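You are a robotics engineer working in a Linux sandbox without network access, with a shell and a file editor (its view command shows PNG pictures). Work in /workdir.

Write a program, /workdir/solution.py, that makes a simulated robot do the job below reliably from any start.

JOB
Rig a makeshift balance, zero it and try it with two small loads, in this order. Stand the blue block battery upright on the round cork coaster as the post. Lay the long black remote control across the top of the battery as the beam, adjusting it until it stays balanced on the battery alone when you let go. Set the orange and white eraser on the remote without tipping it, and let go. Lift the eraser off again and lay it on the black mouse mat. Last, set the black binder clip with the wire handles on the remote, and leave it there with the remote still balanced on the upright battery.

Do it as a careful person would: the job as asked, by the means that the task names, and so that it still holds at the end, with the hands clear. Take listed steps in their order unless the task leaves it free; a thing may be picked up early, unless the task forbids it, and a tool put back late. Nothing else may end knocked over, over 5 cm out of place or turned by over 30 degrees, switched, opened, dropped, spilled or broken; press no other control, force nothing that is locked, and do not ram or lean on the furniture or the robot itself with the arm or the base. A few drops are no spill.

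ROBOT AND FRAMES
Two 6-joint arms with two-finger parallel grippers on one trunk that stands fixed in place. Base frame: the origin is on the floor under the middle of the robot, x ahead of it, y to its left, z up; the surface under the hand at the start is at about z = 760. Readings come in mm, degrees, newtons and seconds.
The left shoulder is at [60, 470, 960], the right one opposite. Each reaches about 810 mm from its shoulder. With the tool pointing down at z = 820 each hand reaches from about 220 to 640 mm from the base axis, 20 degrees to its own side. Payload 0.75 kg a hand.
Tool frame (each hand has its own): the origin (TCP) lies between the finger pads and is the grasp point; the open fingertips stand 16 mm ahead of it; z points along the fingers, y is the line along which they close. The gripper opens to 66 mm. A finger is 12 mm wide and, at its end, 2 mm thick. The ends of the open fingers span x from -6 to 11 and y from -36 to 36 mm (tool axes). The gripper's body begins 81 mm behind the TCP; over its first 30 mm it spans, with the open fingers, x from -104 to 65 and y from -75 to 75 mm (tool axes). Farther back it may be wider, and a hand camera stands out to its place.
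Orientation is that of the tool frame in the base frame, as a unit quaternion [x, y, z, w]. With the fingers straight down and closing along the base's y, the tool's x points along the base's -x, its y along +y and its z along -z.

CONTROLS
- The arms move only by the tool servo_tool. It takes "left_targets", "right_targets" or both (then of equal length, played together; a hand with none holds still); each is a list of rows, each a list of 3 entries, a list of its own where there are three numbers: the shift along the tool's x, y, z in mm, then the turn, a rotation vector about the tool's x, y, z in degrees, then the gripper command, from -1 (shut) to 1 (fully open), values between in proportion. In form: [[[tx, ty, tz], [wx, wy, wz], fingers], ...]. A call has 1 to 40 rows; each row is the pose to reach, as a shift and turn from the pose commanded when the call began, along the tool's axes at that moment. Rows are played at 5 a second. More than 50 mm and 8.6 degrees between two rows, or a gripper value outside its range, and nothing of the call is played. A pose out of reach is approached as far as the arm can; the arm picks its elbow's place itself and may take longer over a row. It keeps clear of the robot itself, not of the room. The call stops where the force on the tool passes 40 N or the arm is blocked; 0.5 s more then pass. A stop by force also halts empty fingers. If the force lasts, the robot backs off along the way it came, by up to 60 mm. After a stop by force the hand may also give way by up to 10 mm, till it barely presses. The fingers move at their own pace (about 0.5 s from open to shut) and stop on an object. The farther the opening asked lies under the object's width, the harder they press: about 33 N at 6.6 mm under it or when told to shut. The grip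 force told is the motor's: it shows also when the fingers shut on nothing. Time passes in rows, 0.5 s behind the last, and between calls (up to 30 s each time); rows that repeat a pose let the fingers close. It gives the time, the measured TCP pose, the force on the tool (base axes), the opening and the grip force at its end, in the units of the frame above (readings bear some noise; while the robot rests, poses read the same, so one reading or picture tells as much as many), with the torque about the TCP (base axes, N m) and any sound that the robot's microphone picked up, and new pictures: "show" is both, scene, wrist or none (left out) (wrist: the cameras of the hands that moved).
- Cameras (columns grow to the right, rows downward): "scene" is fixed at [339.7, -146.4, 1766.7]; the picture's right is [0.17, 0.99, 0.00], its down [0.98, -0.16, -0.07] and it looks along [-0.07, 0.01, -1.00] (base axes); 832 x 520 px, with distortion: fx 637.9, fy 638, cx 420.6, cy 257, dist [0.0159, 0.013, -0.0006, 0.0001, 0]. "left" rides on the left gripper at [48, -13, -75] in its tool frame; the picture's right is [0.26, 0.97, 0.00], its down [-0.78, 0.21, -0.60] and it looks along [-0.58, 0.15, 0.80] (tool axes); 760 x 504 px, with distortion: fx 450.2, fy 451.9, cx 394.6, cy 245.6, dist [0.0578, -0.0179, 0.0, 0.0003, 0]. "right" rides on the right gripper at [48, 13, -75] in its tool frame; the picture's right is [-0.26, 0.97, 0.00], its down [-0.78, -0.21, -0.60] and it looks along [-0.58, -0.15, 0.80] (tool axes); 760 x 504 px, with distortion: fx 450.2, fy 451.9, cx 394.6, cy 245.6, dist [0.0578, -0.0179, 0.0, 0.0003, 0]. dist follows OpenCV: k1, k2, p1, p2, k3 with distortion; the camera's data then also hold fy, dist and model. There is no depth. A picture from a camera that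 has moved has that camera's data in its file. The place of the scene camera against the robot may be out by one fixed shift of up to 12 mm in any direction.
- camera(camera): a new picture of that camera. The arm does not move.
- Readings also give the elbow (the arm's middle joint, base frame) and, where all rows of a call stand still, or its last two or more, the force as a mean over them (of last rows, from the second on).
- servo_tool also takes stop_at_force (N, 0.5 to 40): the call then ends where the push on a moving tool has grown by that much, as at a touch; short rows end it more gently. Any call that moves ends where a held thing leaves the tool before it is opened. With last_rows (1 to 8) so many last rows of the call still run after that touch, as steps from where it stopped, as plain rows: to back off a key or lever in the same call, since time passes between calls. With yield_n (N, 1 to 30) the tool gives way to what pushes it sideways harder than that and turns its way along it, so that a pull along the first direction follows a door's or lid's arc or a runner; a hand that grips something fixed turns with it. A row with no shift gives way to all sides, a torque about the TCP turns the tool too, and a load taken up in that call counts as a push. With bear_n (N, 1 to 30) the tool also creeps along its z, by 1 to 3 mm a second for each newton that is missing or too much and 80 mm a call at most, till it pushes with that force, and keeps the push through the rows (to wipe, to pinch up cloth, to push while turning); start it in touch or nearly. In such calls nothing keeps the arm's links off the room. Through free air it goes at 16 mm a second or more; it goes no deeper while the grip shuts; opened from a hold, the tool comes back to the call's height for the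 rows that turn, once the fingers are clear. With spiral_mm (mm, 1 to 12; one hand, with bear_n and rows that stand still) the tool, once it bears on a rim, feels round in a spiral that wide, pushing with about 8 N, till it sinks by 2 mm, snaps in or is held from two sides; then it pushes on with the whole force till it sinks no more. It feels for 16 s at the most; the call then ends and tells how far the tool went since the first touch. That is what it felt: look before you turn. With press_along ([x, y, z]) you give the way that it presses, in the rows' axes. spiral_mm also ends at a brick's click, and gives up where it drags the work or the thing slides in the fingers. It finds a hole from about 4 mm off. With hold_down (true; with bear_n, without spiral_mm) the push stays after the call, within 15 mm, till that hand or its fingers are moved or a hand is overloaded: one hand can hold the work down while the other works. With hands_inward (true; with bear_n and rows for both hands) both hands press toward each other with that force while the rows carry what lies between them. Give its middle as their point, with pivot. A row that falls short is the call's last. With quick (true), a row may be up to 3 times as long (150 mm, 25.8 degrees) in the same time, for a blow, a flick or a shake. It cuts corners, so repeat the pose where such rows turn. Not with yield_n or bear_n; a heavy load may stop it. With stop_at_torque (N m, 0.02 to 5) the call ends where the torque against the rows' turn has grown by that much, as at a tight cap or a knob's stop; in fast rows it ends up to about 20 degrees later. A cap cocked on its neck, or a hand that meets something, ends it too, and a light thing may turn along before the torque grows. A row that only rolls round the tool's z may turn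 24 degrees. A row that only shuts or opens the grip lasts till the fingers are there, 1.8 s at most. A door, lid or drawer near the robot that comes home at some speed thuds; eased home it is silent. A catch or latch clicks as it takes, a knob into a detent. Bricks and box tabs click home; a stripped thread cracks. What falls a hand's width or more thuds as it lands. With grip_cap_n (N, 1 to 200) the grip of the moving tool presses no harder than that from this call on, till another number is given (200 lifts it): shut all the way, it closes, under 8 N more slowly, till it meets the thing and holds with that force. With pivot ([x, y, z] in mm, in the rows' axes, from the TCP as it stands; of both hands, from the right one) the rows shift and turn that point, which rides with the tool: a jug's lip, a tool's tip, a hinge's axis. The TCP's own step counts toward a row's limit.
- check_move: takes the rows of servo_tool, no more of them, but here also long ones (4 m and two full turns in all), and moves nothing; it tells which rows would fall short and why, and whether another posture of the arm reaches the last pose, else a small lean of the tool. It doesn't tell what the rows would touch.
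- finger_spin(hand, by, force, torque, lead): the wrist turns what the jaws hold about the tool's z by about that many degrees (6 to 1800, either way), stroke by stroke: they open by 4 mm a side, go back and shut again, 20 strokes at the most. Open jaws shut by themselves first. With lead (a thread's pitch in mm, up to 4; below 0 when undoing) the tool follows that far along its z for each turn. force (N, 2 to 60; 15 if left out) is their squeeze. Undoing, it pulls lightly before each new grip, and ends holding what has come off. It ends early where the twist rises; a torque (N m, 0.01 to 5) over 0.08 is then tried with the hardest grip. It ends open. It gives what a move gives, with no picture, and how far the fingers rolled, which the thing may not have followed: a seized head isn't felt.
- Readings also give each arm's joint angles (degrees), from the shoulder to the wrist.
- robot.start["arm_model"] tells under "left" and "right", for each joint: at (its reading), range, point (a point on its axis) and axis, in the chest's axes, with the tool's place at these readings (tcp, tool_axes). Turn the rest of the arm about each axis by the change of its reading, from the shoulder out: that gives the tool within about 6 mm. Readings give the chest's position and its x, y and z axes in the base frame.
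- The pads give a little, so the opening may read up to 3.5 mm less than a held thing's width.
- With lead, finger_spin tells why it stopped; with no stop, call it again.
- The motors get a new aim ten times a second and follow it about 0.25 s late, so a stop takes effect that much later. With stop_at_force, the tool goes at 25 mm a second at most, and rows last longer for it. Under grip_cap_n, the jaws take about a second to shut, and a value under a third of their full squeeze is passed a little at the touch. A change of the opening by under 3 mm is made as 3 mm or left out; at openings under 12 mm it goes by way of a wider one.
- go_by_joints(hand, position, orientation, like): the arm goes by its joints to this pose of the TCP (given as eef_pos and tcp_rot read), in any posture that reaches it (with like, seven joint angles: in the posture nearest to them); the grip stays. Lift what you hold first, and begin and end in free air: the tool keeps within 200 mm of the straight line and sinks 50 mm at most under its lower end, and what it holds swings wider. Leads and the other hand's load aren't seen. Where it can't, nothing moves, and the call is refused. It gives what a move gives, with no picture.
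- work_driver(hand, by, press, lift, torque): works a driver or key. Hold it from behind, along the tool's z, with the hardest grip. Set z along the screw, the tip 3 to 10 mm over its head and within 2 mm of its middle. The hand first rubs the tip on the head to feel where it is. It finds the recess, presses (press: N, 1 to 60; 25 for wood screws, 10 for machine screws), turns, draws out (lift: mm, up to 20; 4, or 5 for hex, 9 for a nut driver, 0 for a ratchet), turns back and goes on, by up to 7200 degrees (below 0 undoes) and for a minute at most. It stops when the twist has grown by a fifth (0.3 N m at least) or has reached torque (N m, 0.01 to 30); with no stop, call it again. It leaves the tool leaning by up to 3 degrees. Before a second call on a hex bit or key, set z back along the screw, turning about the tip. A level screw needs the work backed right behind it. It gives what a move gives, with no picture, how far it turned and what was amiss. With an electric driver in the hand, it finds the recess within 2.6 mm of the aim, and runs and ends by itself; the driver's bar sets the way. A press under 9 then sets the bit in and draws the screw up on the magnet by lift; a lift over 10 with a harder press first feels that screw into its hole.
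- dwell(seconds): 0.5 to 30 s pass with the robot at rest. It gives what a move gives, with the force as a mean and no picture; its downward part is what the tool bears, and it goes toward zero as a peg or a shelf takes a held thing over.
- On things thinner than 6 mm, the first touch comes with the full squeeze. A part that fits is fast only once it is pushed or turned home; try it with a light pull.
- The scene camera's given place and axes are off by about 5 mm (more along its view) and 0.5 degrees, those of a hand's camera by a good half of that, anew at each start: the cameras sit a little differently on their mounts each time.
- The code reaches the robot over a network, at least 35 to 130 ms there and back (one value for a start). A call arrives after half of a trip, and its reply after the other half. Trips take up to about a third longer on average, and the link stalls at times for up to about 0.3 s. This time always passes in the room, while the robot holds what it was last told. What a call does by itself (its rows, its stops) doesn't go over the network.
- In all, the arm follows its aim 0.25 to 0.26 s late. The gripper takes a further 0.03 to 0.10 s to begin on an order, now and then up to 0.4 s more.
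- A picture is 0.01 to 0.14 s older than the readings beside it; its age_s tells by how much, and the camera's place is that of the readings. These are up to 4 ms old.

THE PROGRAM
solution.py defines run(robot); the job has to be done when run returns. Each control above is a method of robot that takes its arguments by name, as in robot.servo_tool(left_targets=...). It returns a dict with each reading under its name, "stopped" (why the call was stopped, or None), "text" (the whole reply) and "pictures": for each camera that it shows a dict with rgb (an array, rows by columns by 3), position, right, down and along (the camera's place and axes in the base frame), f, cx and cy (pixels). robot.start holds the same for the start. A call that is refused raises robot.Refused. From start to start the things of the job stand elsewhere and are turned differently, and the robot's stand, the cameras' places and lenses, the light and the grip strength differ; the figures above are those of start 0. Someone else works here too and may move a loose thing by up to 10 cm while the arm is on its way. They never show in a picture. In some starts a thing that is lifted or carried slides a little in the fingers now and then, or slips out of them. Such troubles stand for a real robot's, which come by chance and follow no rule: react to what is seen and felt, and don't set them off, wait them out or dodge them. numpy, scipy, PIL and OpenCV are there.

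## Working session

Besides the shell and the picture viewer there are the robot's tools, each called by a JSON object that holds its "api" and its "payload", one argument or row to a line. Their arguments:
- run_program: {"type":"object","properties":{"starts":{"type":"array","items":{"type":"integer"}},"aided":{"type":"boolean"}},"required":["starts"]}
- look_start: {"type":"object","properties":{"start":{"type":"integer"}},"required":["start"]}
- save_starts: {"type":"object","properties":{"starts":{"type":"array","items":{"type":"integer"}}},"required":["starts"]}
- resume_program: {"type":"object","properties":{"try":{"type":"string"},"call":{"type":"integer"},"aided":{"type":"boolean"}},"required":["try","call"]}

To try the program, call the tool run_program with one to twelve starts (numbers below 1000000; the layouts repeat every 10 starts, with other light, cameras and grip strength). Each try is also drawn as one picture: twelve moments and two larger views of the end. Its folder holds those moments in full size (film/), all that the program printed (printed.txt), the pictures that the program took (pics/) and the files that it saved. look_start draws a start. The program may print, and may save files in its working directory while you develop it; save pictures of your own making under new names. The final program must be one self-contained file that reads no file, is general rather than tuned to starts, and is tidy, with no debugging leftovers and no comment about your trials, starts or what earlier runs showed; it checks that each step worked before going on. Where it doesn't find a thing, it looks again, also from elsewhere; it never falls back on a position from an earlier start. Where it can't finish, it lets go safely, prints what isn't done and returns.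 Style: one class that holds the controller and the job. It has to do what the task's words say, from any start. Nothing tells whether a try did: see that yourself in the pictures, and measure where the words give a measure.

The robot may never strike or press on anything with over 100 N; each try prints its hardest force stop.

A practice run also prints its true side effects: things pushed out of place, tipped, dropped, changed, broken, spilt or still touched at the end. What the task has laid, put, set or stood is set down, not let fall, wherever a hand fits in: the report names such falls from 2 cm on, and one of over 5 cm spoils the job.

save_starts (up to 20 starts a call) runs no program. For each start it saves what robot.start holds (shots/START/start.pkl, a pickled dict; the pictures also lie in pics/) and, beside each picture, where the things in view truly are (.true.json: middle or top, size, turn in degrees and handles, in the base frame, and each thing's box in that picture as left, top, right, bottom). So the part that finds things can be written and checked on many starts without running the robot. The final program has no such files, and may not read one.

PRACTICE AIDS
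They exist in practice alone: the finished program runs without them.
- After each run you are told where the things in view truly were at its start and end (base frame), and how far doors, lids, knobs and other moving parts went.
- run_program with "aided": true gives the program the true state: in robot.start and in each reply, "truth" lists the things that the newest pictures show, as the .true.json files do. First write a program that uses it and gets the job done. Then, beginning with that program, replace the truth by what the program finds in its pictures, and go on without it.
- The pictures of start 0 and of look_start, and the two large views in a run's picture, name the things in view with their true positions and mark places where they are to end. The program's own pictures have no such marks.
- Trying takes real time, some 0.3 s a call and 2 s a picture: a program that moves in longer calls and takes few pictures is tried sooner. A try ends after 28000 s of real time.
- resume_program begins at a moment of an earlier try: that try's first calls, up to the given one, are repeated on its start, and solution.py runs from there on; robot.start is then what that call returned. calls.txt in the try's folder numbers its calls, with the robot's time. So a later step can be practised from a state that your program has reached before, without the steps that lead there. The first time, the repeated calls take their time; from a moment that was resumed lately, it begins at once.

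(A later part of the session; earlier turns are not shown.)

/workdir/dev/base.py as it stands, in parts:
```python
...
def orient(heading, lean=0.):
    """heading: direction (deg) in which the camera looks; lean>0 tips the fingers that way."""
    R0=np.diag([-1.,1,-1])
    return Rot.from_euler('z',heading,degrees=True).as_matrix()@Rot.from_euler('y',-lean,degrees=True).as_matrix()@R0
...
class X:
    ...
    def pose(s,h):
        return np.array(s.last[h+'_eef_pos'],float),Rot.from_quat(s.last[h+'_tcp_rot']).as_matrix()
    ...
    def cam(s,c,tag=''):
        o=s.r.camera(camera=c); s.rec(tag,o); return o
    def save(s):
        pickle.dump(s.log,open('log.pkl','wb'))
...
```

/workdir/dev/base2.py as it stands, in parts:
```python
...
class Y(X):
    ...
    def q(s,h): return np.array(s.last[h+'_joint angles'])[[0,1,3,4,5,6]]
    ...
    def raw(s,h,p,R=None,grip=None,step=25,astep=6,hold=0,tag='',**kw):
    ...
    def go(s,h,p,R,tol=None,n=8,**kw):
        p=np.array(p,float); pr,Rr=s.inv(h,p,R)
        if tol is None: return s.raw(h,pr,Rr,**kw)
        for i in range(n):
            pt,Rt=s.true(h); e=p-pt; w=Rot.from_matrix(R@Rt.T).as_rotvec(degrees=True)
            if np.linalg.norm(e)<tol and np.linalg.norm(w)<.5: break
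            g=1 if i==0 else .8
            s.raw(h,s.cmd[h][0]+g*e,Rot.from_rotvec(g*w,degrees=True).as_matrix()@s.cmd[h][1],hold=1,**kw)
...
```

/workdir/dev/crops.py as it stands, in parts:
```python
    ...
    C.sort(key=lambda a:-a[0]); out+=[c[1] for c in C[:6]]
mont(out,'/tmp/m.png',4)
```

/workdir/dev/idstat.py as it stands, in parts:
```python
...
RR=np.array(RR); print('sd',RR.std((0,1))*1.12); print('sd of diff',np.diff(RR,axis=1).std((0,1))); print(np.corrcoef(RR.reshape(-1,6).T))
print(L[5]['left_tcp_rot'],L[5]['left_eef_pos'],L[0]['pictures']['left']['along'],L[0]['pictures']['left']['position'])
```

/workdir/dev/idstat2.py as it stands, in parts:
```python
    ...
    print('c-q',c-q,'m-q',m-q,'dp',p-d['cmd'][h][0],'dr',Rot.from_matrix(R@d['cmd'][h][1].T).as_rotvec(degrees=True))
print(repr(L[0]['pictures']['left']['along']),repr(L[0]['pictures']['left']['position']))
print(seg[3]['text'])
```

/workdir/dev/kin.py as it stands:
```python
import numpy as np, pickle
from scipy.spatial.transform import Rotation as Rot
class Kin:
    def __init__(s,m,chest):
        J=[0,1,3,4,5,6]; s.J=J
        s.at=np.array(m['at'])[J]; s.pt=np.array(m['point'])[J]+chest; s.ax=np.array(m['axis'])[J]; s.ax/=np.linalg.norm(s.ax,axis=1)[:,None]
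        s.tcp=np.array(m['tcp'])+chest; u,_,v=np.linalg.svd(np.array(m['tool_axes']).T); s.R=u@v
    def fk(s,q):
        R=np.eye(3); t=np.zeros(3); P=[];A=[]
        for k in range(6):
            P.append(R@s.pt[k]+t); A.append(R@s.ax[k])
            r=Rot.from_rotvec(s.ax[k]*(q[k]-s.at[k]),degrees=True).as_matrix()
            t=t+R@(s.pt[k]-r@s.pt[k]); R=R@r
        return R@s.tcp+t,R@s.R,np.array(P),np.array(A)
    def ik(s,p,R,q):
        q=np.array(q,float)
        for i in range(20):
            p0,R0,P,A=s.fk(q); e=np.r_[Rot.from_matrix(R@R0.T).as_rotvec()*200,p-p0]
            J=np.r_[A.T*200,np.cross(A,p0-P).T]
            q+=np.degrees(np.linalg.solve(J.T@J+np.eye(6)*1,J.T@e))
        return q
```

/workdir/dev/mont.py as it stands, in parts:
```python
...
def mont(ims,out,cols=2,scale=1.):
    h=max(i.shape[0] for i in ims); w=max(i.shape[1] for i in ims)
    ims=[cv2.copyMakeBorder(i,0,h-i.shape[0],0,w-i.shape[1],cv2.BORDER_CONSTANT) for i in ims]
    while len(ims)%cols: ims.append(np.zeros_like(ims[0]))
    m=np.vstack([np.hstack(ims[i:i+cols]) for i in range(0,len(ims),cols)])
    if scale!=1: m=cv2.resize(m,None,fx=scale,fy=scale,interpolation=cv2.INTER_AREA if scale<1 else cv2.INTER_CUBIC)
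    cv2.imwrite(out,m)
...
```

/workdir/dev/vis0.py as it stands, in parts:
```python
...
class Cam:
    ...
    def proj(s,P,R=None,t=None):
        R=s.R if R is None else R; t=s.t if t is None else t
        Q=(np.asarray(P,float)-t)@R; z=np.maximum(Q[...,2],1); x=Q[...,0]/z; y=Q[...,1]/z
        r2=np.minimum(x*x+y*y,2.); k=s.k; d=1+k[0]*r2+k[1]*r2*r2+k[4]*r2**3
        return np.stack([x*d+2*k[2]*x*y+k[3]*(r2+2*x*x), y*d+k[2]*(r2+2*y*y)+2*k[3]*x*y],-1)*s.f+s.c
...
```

```bash
cd /workdir; cat > dev/e9.py <<'E'
def run(robot):
    x=Y(robot,{'left':np.zeros(9),'right':np.zeros(9)})
    def jm(h,q,tag,hold=3):
        o=x.raw(h,*x.K[h].fk(q)[:2],tag=tag,hold=hold,step=50,astep=8,show='wrist')
        if o['stopped']: x.cmd[h]=x.pose(h)
    try:
        x.go('left',[290,230,930],orient(-80,20))
        h='right'
        x.go(h,[420,-70,900],orient(50,10),hold=3); q0=x.K[h].ik(*x.cmd[h],x.q(h))
        amp=np.array([.15,.5,.3,.2,.3,.2]); i=0
        for k in list(range(1,10))+list(range(8,-2,-1)):
            jm(h,q0+amp*k,f'a{i}'); i+=1
        for k in range(8):
            jm(h,q0-amp+np.array([0,1.5+.2*k,0,0,0,0]),f'b{k}')
        for k in range(4):
            x.raw(h,*x.cmd[h],grip=[50,66][k%2],hold=4,tag=f'c{k}',show='wrist')
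    finally:
        x.save()
E
cat dev/base.py dev/kin.py dev/base2.py dev/e9.py > solution.py
```

```text
(no output)
```

{"api": "run_program", "payload": {
  "starts": [0],
  "aided": true
}}

```text
start 0: the program ran to its end; ended at 52 s after 33 calls; force stops 0; side effects: none; picture: runs/011_start0/film.png
truly, at the start (base frame, mm): block battery middle [410.0, -180.0, 787.0], turned -90.0 degrees; coaster middle [430.0, -60.0, 766.0], turned -90.0 degrees; remote control middle [290.0, 168.0, 769.0], turned 175.0 degrees; eraser middle [330.0, -50.0, 769.0], turned -90.0 degrees; mouse mat middle [422.0, -143.0, 761.0], turned -91.0 degrees; binder clip middle [330.0, -160.0, 771.0], turned 0.0 degrees; number pad enter key middle [370.0, 47.0, 786.0], slid to -0.0 (shut 0.0, open 4.0); number pad dot key middle [360.0, 66.0, 785.0], slid to -0.0 (shut 0.0, open 4.0); number pad three key middle [379.0, 66.0, 786.0], slid to -0.0 (shut 0.0, open 4.0); number pad two key middle [379.0, 85.0, 786.0], slid to -0.0 (shut 0.0, open 4.0); number pad zero key middle [360.0, 95.0, 785.0], slid to -0.0 (shut 0.0, open 4.0); number pad six key middle [398.0, 67.0, 787.0], slid to -0.0 (shut 0.0, open 4.0); number pad plus key middle [408.0, 48.0, 788.0], slid to -0.0 (shut 0.0, open 4.0); number pad five key middle [398.0, 86.0, 787.0], slid to -0.0 (shut 0.0, open 4.0); number pad one key middle [379.0, 104.0, 786.0], slid to -0.0 (shut 0.0, open 4.0); number pad nine key middle [417.0, 67.0, 788.0], slid to -0.0 (shut 0.0, open 4.0)
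truly, at the end (base frame, mm): block battery middle [410.0, -180.0, 787.0], turned -90.0 degrees; coaster middle [430.0, -60.0, 766.0], turned -90.0 degrees; remote control middle [290.0, 168.0, 769.0], turned 175.0 degrees; eraser middle [330.0, -50.0, 769.0], turned -90.0 degrees; mouse mat middle [422.0, -143.0, 761.0], turned -91.0 degrees; number pad minus key middle [436.0, 48.0, 790.0], slid to -0.0 (shut 0.0, open 4.0); number pad plus key middle [408.0, 48.0, 788.0], slid to -0.0 (shut 0.0, open 4.0); lock key middle [460.0, 48.0, 791.0], slid to -0.0 (shut 0.0, open 4.0); left mouse button middle [502.0, -169.0, 789.0], slid to -0.0 (shut 0.0, open 1.0); number pad enter key middle [370.0, 47.0, 786.0], slid to -0.0 (shut 0.0, open 4.0); fn key middle [358.0, 240.0, 785.0], slid to -0.0 (shut 0.0, open 4.0); menu key middle [359.0, 216.0, 785.0], slid to -0.0 (shut 0.0, open 4.0); number pad nine key middle [417.0, 67.0, 788.0], slid to -0.0 (shut 0.0, open 4.0); number pad star key middle [436.0, 67.0, 790.0], slid to -0.0 (shut 0.0, open 4.0); scroll wheel middle [517.0, -168.0, 786.0], turned to -0.0 degrees (shut 0.0, open 360.0); second alt key middle [358.0, 264.0, 785.0], slid to -0.0 (shut 0.0, open 4.0)
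truly, parts that move: number pad enter key slides from 0 (shut) to 4 (open) mm: -0 at the start, -0 to -0 on the way, -0 at the end; number pad dot key slides from 0 (shut) to 4 (open) mm: -0 at the start, -0 to -0 on the way, -0 at the end; number pad three key slides from 0 (shut) to 4 (open) mm: -0 at the start, -0 to -0 on the way, -0 at the end; number pad two key slides from 0 (shut) to 4 (open) mm: -0 at the start, -0 to -0 on the way, -0 at the end; number pad zero key slides from 0 (shut) to 4 (open) mm: -0 at the start, -0 to -0 on the way, -0 at the end; number pad six key slides from 0 (shut) to 4 (open) mm: -0 at the start, -0 to -0 on the way, -0 at the end; number pad plus key slides from 0 (shut) to 4 (open) mm: -0 at the start, -0 to -0 on the way, -0 at the end; number pad five key slides from 0 (shut) to 4 (open) mm: -0 at the start, -0 to -0 on the way, -0 at the end
```

```bash
cd /workdir; time python3 dev/gt.py runs/011_start0 | tail -4; cat > dev/noise.py <<'E'
import sys; sys.path.insert(0,'/workdir/dev')
from kin import *
np.set_printoptions(suppress=True,linewidth=190,precision=2,floatmode='fixed',sign=' ')
run=sys.argv[1]; L=pickle.load(open(run+'/log.pkl','rb')); G=pickle.load(open(run+'/gt.pkl','rb'))
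K=Kin(L[0]['arm_model']['right'],np.array(L[0]['chest position'])); V=[];M=[];C=[];Q=[];E=[]
mp=np.mean([g['R'].T@(g['ct']-g['p']) for g in G],0); mR=Rot.from_matrix([g['R'].T@g['cR'] for g in G]).mean().as_matrix()
print('mount sd',np.std([g['R'].T@(g['ct']-g['p']) for g in G],0),np.std([Rot.from_matrix(g['R'].T@g['cR']@mR.T).as_rotvec(degrees=True) for g in G],0))
for g in G:
    q=np.array(g['q'])[K.J]; cR=Rot.from_rotvec(g['x'][:3],degrees=True).as_matrix()@g['cR']; ct=g['ct']+g['x'][3:]
    R=cR@mR.T; p=ct-R@mp
    V.append(K.ik(p,R,q)); M.append(K.ik(g['p'],g['R'],q)); C.append(K.ik(*g['cmd'],q)); Q.append(q); E.append(np.r_[p-g['p'],Rot.from_matrix(R@g['R'].T).as_rotvec(degrees=True)])
V,M,C,Q,E=map(np.array,(V,M,C,Q,E)); d=(V-M).mean(0); V-=d; E-=E.mean(0)
for i,g in enumerate(G): print('%3s'%g['tag'],'c-v',C[i]-V[i],'m-v',M[i]-V[i],'E',E[i])
print('m-v',(M-V).std(0),'q-v',(Q-V).std(0),'E',E.std(0))
E
python3 dev/noise.py runs/011_start0
```

```text
c0 n 153 med 0.15 rot [ 1.9  0.8 -0.7] tool [-1.7 -0.9  1. ] dTCP [-1.8  4.6  5. ] sd 0.23
c1 n 159 med 0.13 rot [ 1.9  0.8 -0.7] tool [-1.7 -0.9  0.9] dTCP [-1.5  4.6  5. ] sd 0.22
c2 n 152 med 0.15 rot [ 1.9  0.8 -0.7] tool [-1.8 -1.   0.9] dTCP [-1.5  4.4  5. ] sd 0.21
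c3 n 159 med 0.15 rot [ 1.9  0.8 -0.7] tool [-1.7 -1.   1. ] dTCP [-1.5  4.5  4.8] sd 0.23
mount sd [ 0.16  0.15  0.19] [ 0.04  0.04  0.04]
 a0 c-v [ 0.13  0.28  0.34  0.09  0.19 -0.07] m-v [ 0.07  0.04 -0.12 -0.10  0.14  0.08] E [ 0.11 -0.46 -0.10  0.12  0.03  0.07]
 a1 c-v [ 0.22  0.33  0.15 -0.09  0.04  0.11] m-v [ 0.06  0.06 -0.11 -0.14  0.08  0.04] E [-0.07 -0.37  0.14  0.13  0.08 -0.01]
 a2 c-v [ 0.25  0.56  0.16  0.12  0.12  0.24] m-v [ 0.01  0.05 -0.09 -0.02  0.12  0.03] E [-0.03 -0.04  0.15  0.09 -0.04  0.06]
 a3 c-v [-0.04  0.33  0.03  0.44  0.13 -0.02] m-v [-0.05 -0.03  0.07  0.02 -0.03 -0.02] E [-0.24  0.45  0.06 -0.00 -0.00  0.04]
 a4 c-v [ 0.09  0.19  0.26  0.17  0.12 -0.16] m-v [-0.01 -0.03  0.05 -0.02 -0.09  0.05] E [-0.18  0.10 -0.08 -0.04  0.06  0.04]
 a5 c-v [ 0.14  0.12  0.61  0.28 -0.01  0.00] m-v [-0.09 -0.14  0.26  0.18 -0.26 -0.18] E [-0.05  0.45 -0.03 -0.22 -0.01 -0.06]
 a6 c-v [ 0.20 -0.00  0.75  0.37 -0.31  0.19] m-v [-0.06 -0.07  0.11  0.09 -0.06 -0.03] E [-0.07  0.55 -0.21 -0.09 -0.04  0.01]
 a7 c-v [ 0.21  0.17  0.48  0.15 -0.11  0.05] m-v [-0.07 -0.10  0.14  0.11 -0.13 -0.06] E [-0.13  0.52 -0.33 -0.16 -0.01 -0.04]
 a8 c-v [ 0.24  0.33  0.56  0.34  0.03  0.27] m-v [-0.04 -0.09  0.11  0.07 -0.07 -0.09] E [ 0.05  0.55 -0.45 -0.11 -0.01 -0.14]
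 a9 c-v [ 0.09 -0.18  0.25  0.15 -0.45  0.08] m-v [-0.05 -0.12  0.19  0.13 -0.20 -0.12] E [ 0.00  0.42 -0.40 -0.21  0.01 -0.12]
a10 c-v [-0.06 -0.68  0.19  0.13 -0.52 -0.12] m-v [-0.04 -0.12  0.18  0.11 -0.14 -0.03] E [ 0.15  0.50 -0.35 -0.15 -0.01 -0.05]
a11 c-v [-0.11 -1.19  0.15  0.06 -0.72 -0.27] m-v [-0.07 -0.08  0.11  0.09 -0.09 -0.20] E [-0.16  0.62 -0.30 -0.12 -0.01 -0.19]
a12 c-v [-0.14 -1.67  0.12 -0.10 -0.73 -0.43] m-v [-0.06 -0.09  0.22  0.11 -0.19 -0.11] E [ 0.09  0.59  0.07 -0.14 -0.02 -0.09]
a13 c-v [-0.22 -2.13  0.26  0.14 -0.85 -0.32] m-v [-0.05 -0.09  0.19  0.09 -0.19 -0.09] E [-0.02  0.43 -0.07 -0.14  0.01 -0.06]
a14 c-v [-0.23 -2.18  0.13  0.13 -0.64 -0.47] m-v [-0.07 -0.06  0.15  0.18 -0.15 -0.16] E [ 0.06  0.30  0.11 -0.16 -0.08 -0.07]
a15 c-v [-0.18 -2.18  0.11  0.07 -0.63 -0.23] m-v [-0.07  0.00  0.04  0.13 -0.04 -0.15] E [-0.13  0.26  0.14 -0.08 -0.07 -0.06]
a16 c-v [-0.19 -2.44  0.48 -0.03 -0.89 -0.40] m-v [-0.02 -0.01  0.04  0.07 -0.02 -0.03] E [ 0.10  0.07  0.15 -0.03 -0.05  0.01]
a17 c-v [-0.12 -2.09  0.22 -0.07 -0.54 -0.06] m-v [-0.05  0.00  0.03  0.10 -0.02 -0.10] E [-0.04  0.07  0.24 -0.04 -0.07  0.01]
a18 c-v [ 0.00 -2.22  0.02 -0.36 -0.50 -0.00] m-v [ 0.06  0.13 -0.22 -0.14  0.24  0.05] E [ 0.01 -0.27  0.18  0.21 -0.01 -0.01]
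 b0 c-v [ 0.04 -0.68  0.01 -0.25 -0.17  0.06] m-v [ 0.08  0.08 -0.16 -0.11  0.13  0.22] E [ 0.10 -0.60 -0.00  0.10  0.02  0.16]
 b1 c-v [ 0.05 -0.46  0.01 -0.27 -0.16  0.06] m-v [ 0.13  0.13 -0.26 -0.25  0.24  0.31] E [ 0.11 -0.65 -0.02  0.23  0.06  0.15]
 b2 c-v [ 0.01 -0.28  0.01  0.06 -0.05 -0.04] m-v [ 0.05  0.09 -0.20 -0.12  0.15  0.09] E [-0.18 -0.50 -0.10  0.11  0.05  0.05]
 b3 c-v [-0.01 -0.17  0.17  0.11 -0.23 -0.05] m-v [ 0.02 -0.01 -0.00 -0.07 -0.06  0.07] E [-0.20 -0.29 -0.06  0.00  0.09  0.08]
 b4 c-v [ 0.02  0.10 -0.34  0.05  0.25 -0.01] m-v [ 0.04  0.08 -0.12 -0.08  0.10  0.08] E [ 0.02 -0.36  0.25  0.10  0.00  0.05]
 b5 c-v [ 0.01  0.26 -0.26  0.17  0.05 -0.01] m-v [ 0.02  0.08 -0.11 -0.02  0.08 -0.01] E [-0.01 -0.31  0.24  0.07 -0.03  0.01]
 b6 c-v [ 0.01  0.46 -0.27  0.15  0.09  0.02] m-v [ 0.03  0.11 -0.17 -0.04  0.14  0.03] E [ 0.01 -0.42  0.20  0.10 -0.04  0.02]
 b7 c-v [-0.03  0.41 -0.18  0.08  0.00 -0.05] m-v [ 0.02  0.05 -0.08 -0.01  0.08 -0.05] E [ 0.11 -0.27  0.10  0.06 -0.02 -0.04]
 c0 c-v [-0.02  0.40 -0.21  0.17  0.00 -0.02] m-v [ 0.04  0.07 -0.11 -0.04  0.10  0.04] E [ 0.14 -0.39  0.15  0.08 -0.02  0.01]
 c1 c-v [-0.02  0.38 -0.19  0.17  0.05  0.00] m-v [ 0.07  0.02 -0.02 -0.09 -0.01  0.11] E [ 0.21 -0.40  0.18  0.06  0.05  0.05]
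 c2 c-v [-0.02  0.42 -0.27  0.15  0.11  0.03] m-v [ 0.07  0.06 -0.07 -0.12  0.03  0.13] E [ 0.10 -0.41  0.23  0.09  0.05  0.06]
 c3 c-v [-0.03  0.41 -0.36  0.18  0.35 -0.00] m-v [ 0.05  0.02 -0.06 -0.13  0.10  0.12] E [ 0.13 -0.12 -0.06  0.13  0.04  0.05]
m-v [ 0.06  0.08  0.14  0.11  0.13  0.11] q-v [ 0.07  0.07  0.13  0.09  0.12  0.09] E [ 0.12  0.41  0.20  0.12  0.04  0.08]
real	0m6.884s
user	0m6.865s
sys	0m0.120s
```

```bash
cd /workdir; cat > dev/ortho.py <<'E'
import sys; sys.path.insert(0,'/workdir/dev')
from vis0 import *; from mont import mont
out=[]
for s in range(20):
    st=pickle.load(open(f'shots/{s}/start.pkl','rb')); cam=Cam(st['pictures'][sys.argv[1]])
    X,Y=np.meshgrid(np.arange(200,660,2.),np.arange(-380,400,2.),indexing='ij')
    uv=cam.proj(np.dstack([X,Y,X*0+765])).astype(np.float32)
    im=cv2.remap(cam.rgb[...,::-1].copy(),uv[...,0],uv[...,1],cv2.INTER_LINEAR); cv2.putText(im,str(s),(3,14),0,.5,(0,255,0)); out.append(im)
    print(s,cam.t.round(),st['left_eef_pos'],st['right_eef_pos'])
mont(out,'/tmp/m.png',4)
E
python3 dev/ortho.py scene
```

```text
0 [ 340. -146. 1767.] [349.2, 56.0, 1000.8] [262.8, -237.4, 1002.0]
1 [ 356.   68. 1770.] [281.4, 70.2, 1067.4] [313.8, -164.3, 1087.4]
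2 [ 637.  -13. 1734.] [350.6, 52.3, 1024.9] [330.9, -256.0, 1083.9]
3 [  37.    2. 1708.] [352.5, 27.9, 960.4] [277.2, -220.6, 1009.1]
4 [ 722.   48. 2047.] [281.6, 71.1, 1068.6] [292.5, -198.9, 1086.0]
5 [ 238.   -4. 1748.] [397.6, 126.9, 961.1] [308.5, -173.6, 1034.6]
6 [  -7.   31. 1692.] [336.5, 111.5, 1046.7] [295.5, -194.3, 1007.8]
7 [ 711.  267. 2033.] [330.9, 125.5, 1014.0] [312.2, -166.2, 1056.4]
8 [ 558.  134. 1730.] [283.0, 65.3, 1087.4] [323.2, -143.1, 1005.0]
9 [ 587. -156. 2085.] [284.9, 56.9, 1049.1] [348.6, -231.4, 1082.5]
10 [ 123.   56. 1747.] [349.0, 57.1, 1025.8] [351.0, -225.9, 989.8]
11 [ 566.   10. 1736.] [347.0, 69.2, 998.9] [314.2, -162.5, 1050.0]
12 [ 694.  -40. 1713.] [281.9, 71.3, 1088.5] [297.8, -192.7, 1092.5]
13 [  67. -241. 1695.] [352.0, 34.1, 982.3] [347.3, -231.6, 1086.6]
14 [ 238.   -9. 1763.] [346.7, 72.6, 1006.1] [378.1, -176.5, 991.2]
15 [ 626. -137. 1706.] [335.9, 110.5, 1047.9] [305.4, -180.5, 1041.3]
16 [ 138.   57. 1738.] [334.9, 115.8, 989.7] [301.7, -185.1, 1028.8]
17 [ 229. -199. 1725.] [341.7, 93.6, 1033.6] [291.9, -200.1, 998.5]
18 [ 465.   59. 1755.] [273.3, 98.6, 1074.2] [321.0, -148.6, 1042.0]
19 [ 570.   90. 1724.] [352.2, 39.2, 994.8] [336.8, -246.4, 1045.9]
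```

View /tmp/m.png

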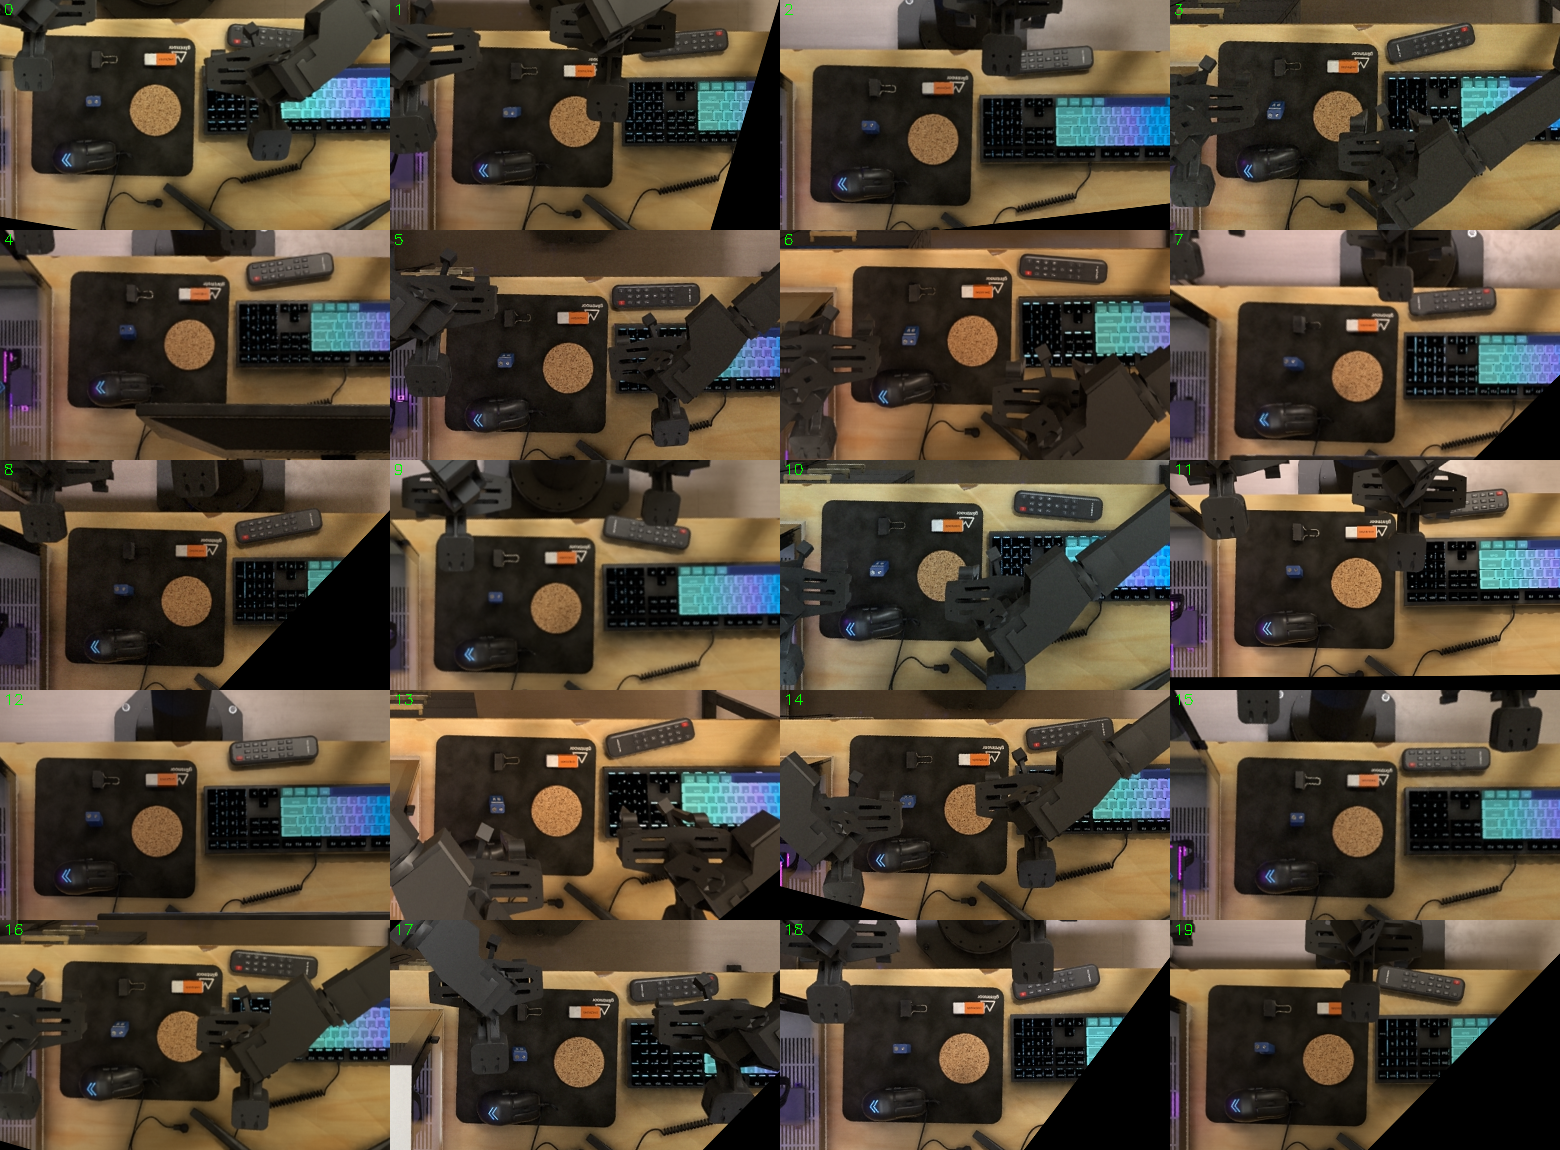

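```bash
cd /workdir; cat dev/e4.py | head -40; cat > dev/maxim.py <<'E'
import sys; sys.path.insert(0,'/workdir/dev')
from vis0 import *; from mont import mont
out=[]
for s in (0,7):
    L=pickle.load(open(f'runs/004_start{s}/log.pkl','rb'))
    for h in('left','right'):
        S=[d['pictures'][h]['rgb'] for d in L if h in d.get('pictures',{})][:8]
        out.append(np.max(S,0)[...,::-1])
L=pickle.load(open(f'runs/005_start0/log.pkl','rb'))
F=[d for d in L if d['tag']=='fing' and 'left' in d.get('pictures',{})]
print([d['left_finger_gap'] for d in F])
out+=[F[0]['pictures']['left']['rgb'][...,::-1],F[2]['pictures']['left']['rgb'][...,::-1]]
mont(out,'/tmp/m.png',2)
E
python3 dev/maxim.py
```

```text
def run(robot):
    x=Y(robot,CAL[0])
    T={n:truth(robot.start,n) for n in ['block battery','coaster','remote control','eraser','binder clip']}
    c,b,r=[np.array(T[n]['centre']) for n in('coaster','block battery','remote control')]
    try:
        # finger pictures over the bare wood
        for k,(p,hd,le) in enumerate([([540,200,830],-20,-15),([540,230,840],-60,-5)]):
            x.go('left',np.array(p)*[1,1,0]+[-40,0,960],orient(hd,le)); x.go('left',p,orient(hd,le))
            for w in (66,50,35,20,8):
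                x.fingers('left',w,tag='fing',show='wrist')
            x.fingers('left',66)
        x.go('left',[400,250,960],orient(-60,10))
        x.go('left',[290,260,950],orient(-70,10))
        R=orient(90,10)
        x.go('right',[b[0]-40,b[1]+20,900],orient(70,10))
        x.go('right',[b[0],b[1],850],R); x.go('right',[b[0],b[1],845],R,tol=1); x.see('right',['block battery'])
        tip=np.array([b[0],b[1],788.]); g=tip-R[:,2]*16
        x.go('right',g+[0,0,8],R,tol=1,step=10,grip=40); x.go('right',g,R,tol=1); x.see('right',['block battery'])
        x.fingers('right',0,grip_cap_n=12,hold=6); x.see('right',['block battery'])
        x.raw('right',x.cmd['right'][0]+[0,0,30],step=10); x.see('right',['block battery'])
        R=orient(122,10)
        g=np.array([c[0],c[1],794.])-R[:,2]*16
        x.go('right',g+[0,0,25],R,step=15); x.go('right',g+[0,0,10],R,tol=1); x.see('right',['block battery'])
        for k in range(8):
            x.raw('right',x.cmd['right'][0]-[0,0,2],tag='down')
        x.see('right',['block battery'])
        x.fingers('right',40); x.raw('right',x.cmd['right'][0]+[0,0,60],step=10); x.see('right',['block battery'])
        x.go('right',[c[0]-110,c[1]-115,860],orient(45,20),grip=66);x.see('right',['block battery'])
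    finally:
        x.save()
[65.9, 50.0, 35.0, 19.9, 8.0, 65.5, 49.6, 34.6, 19.6, 7.0]
```

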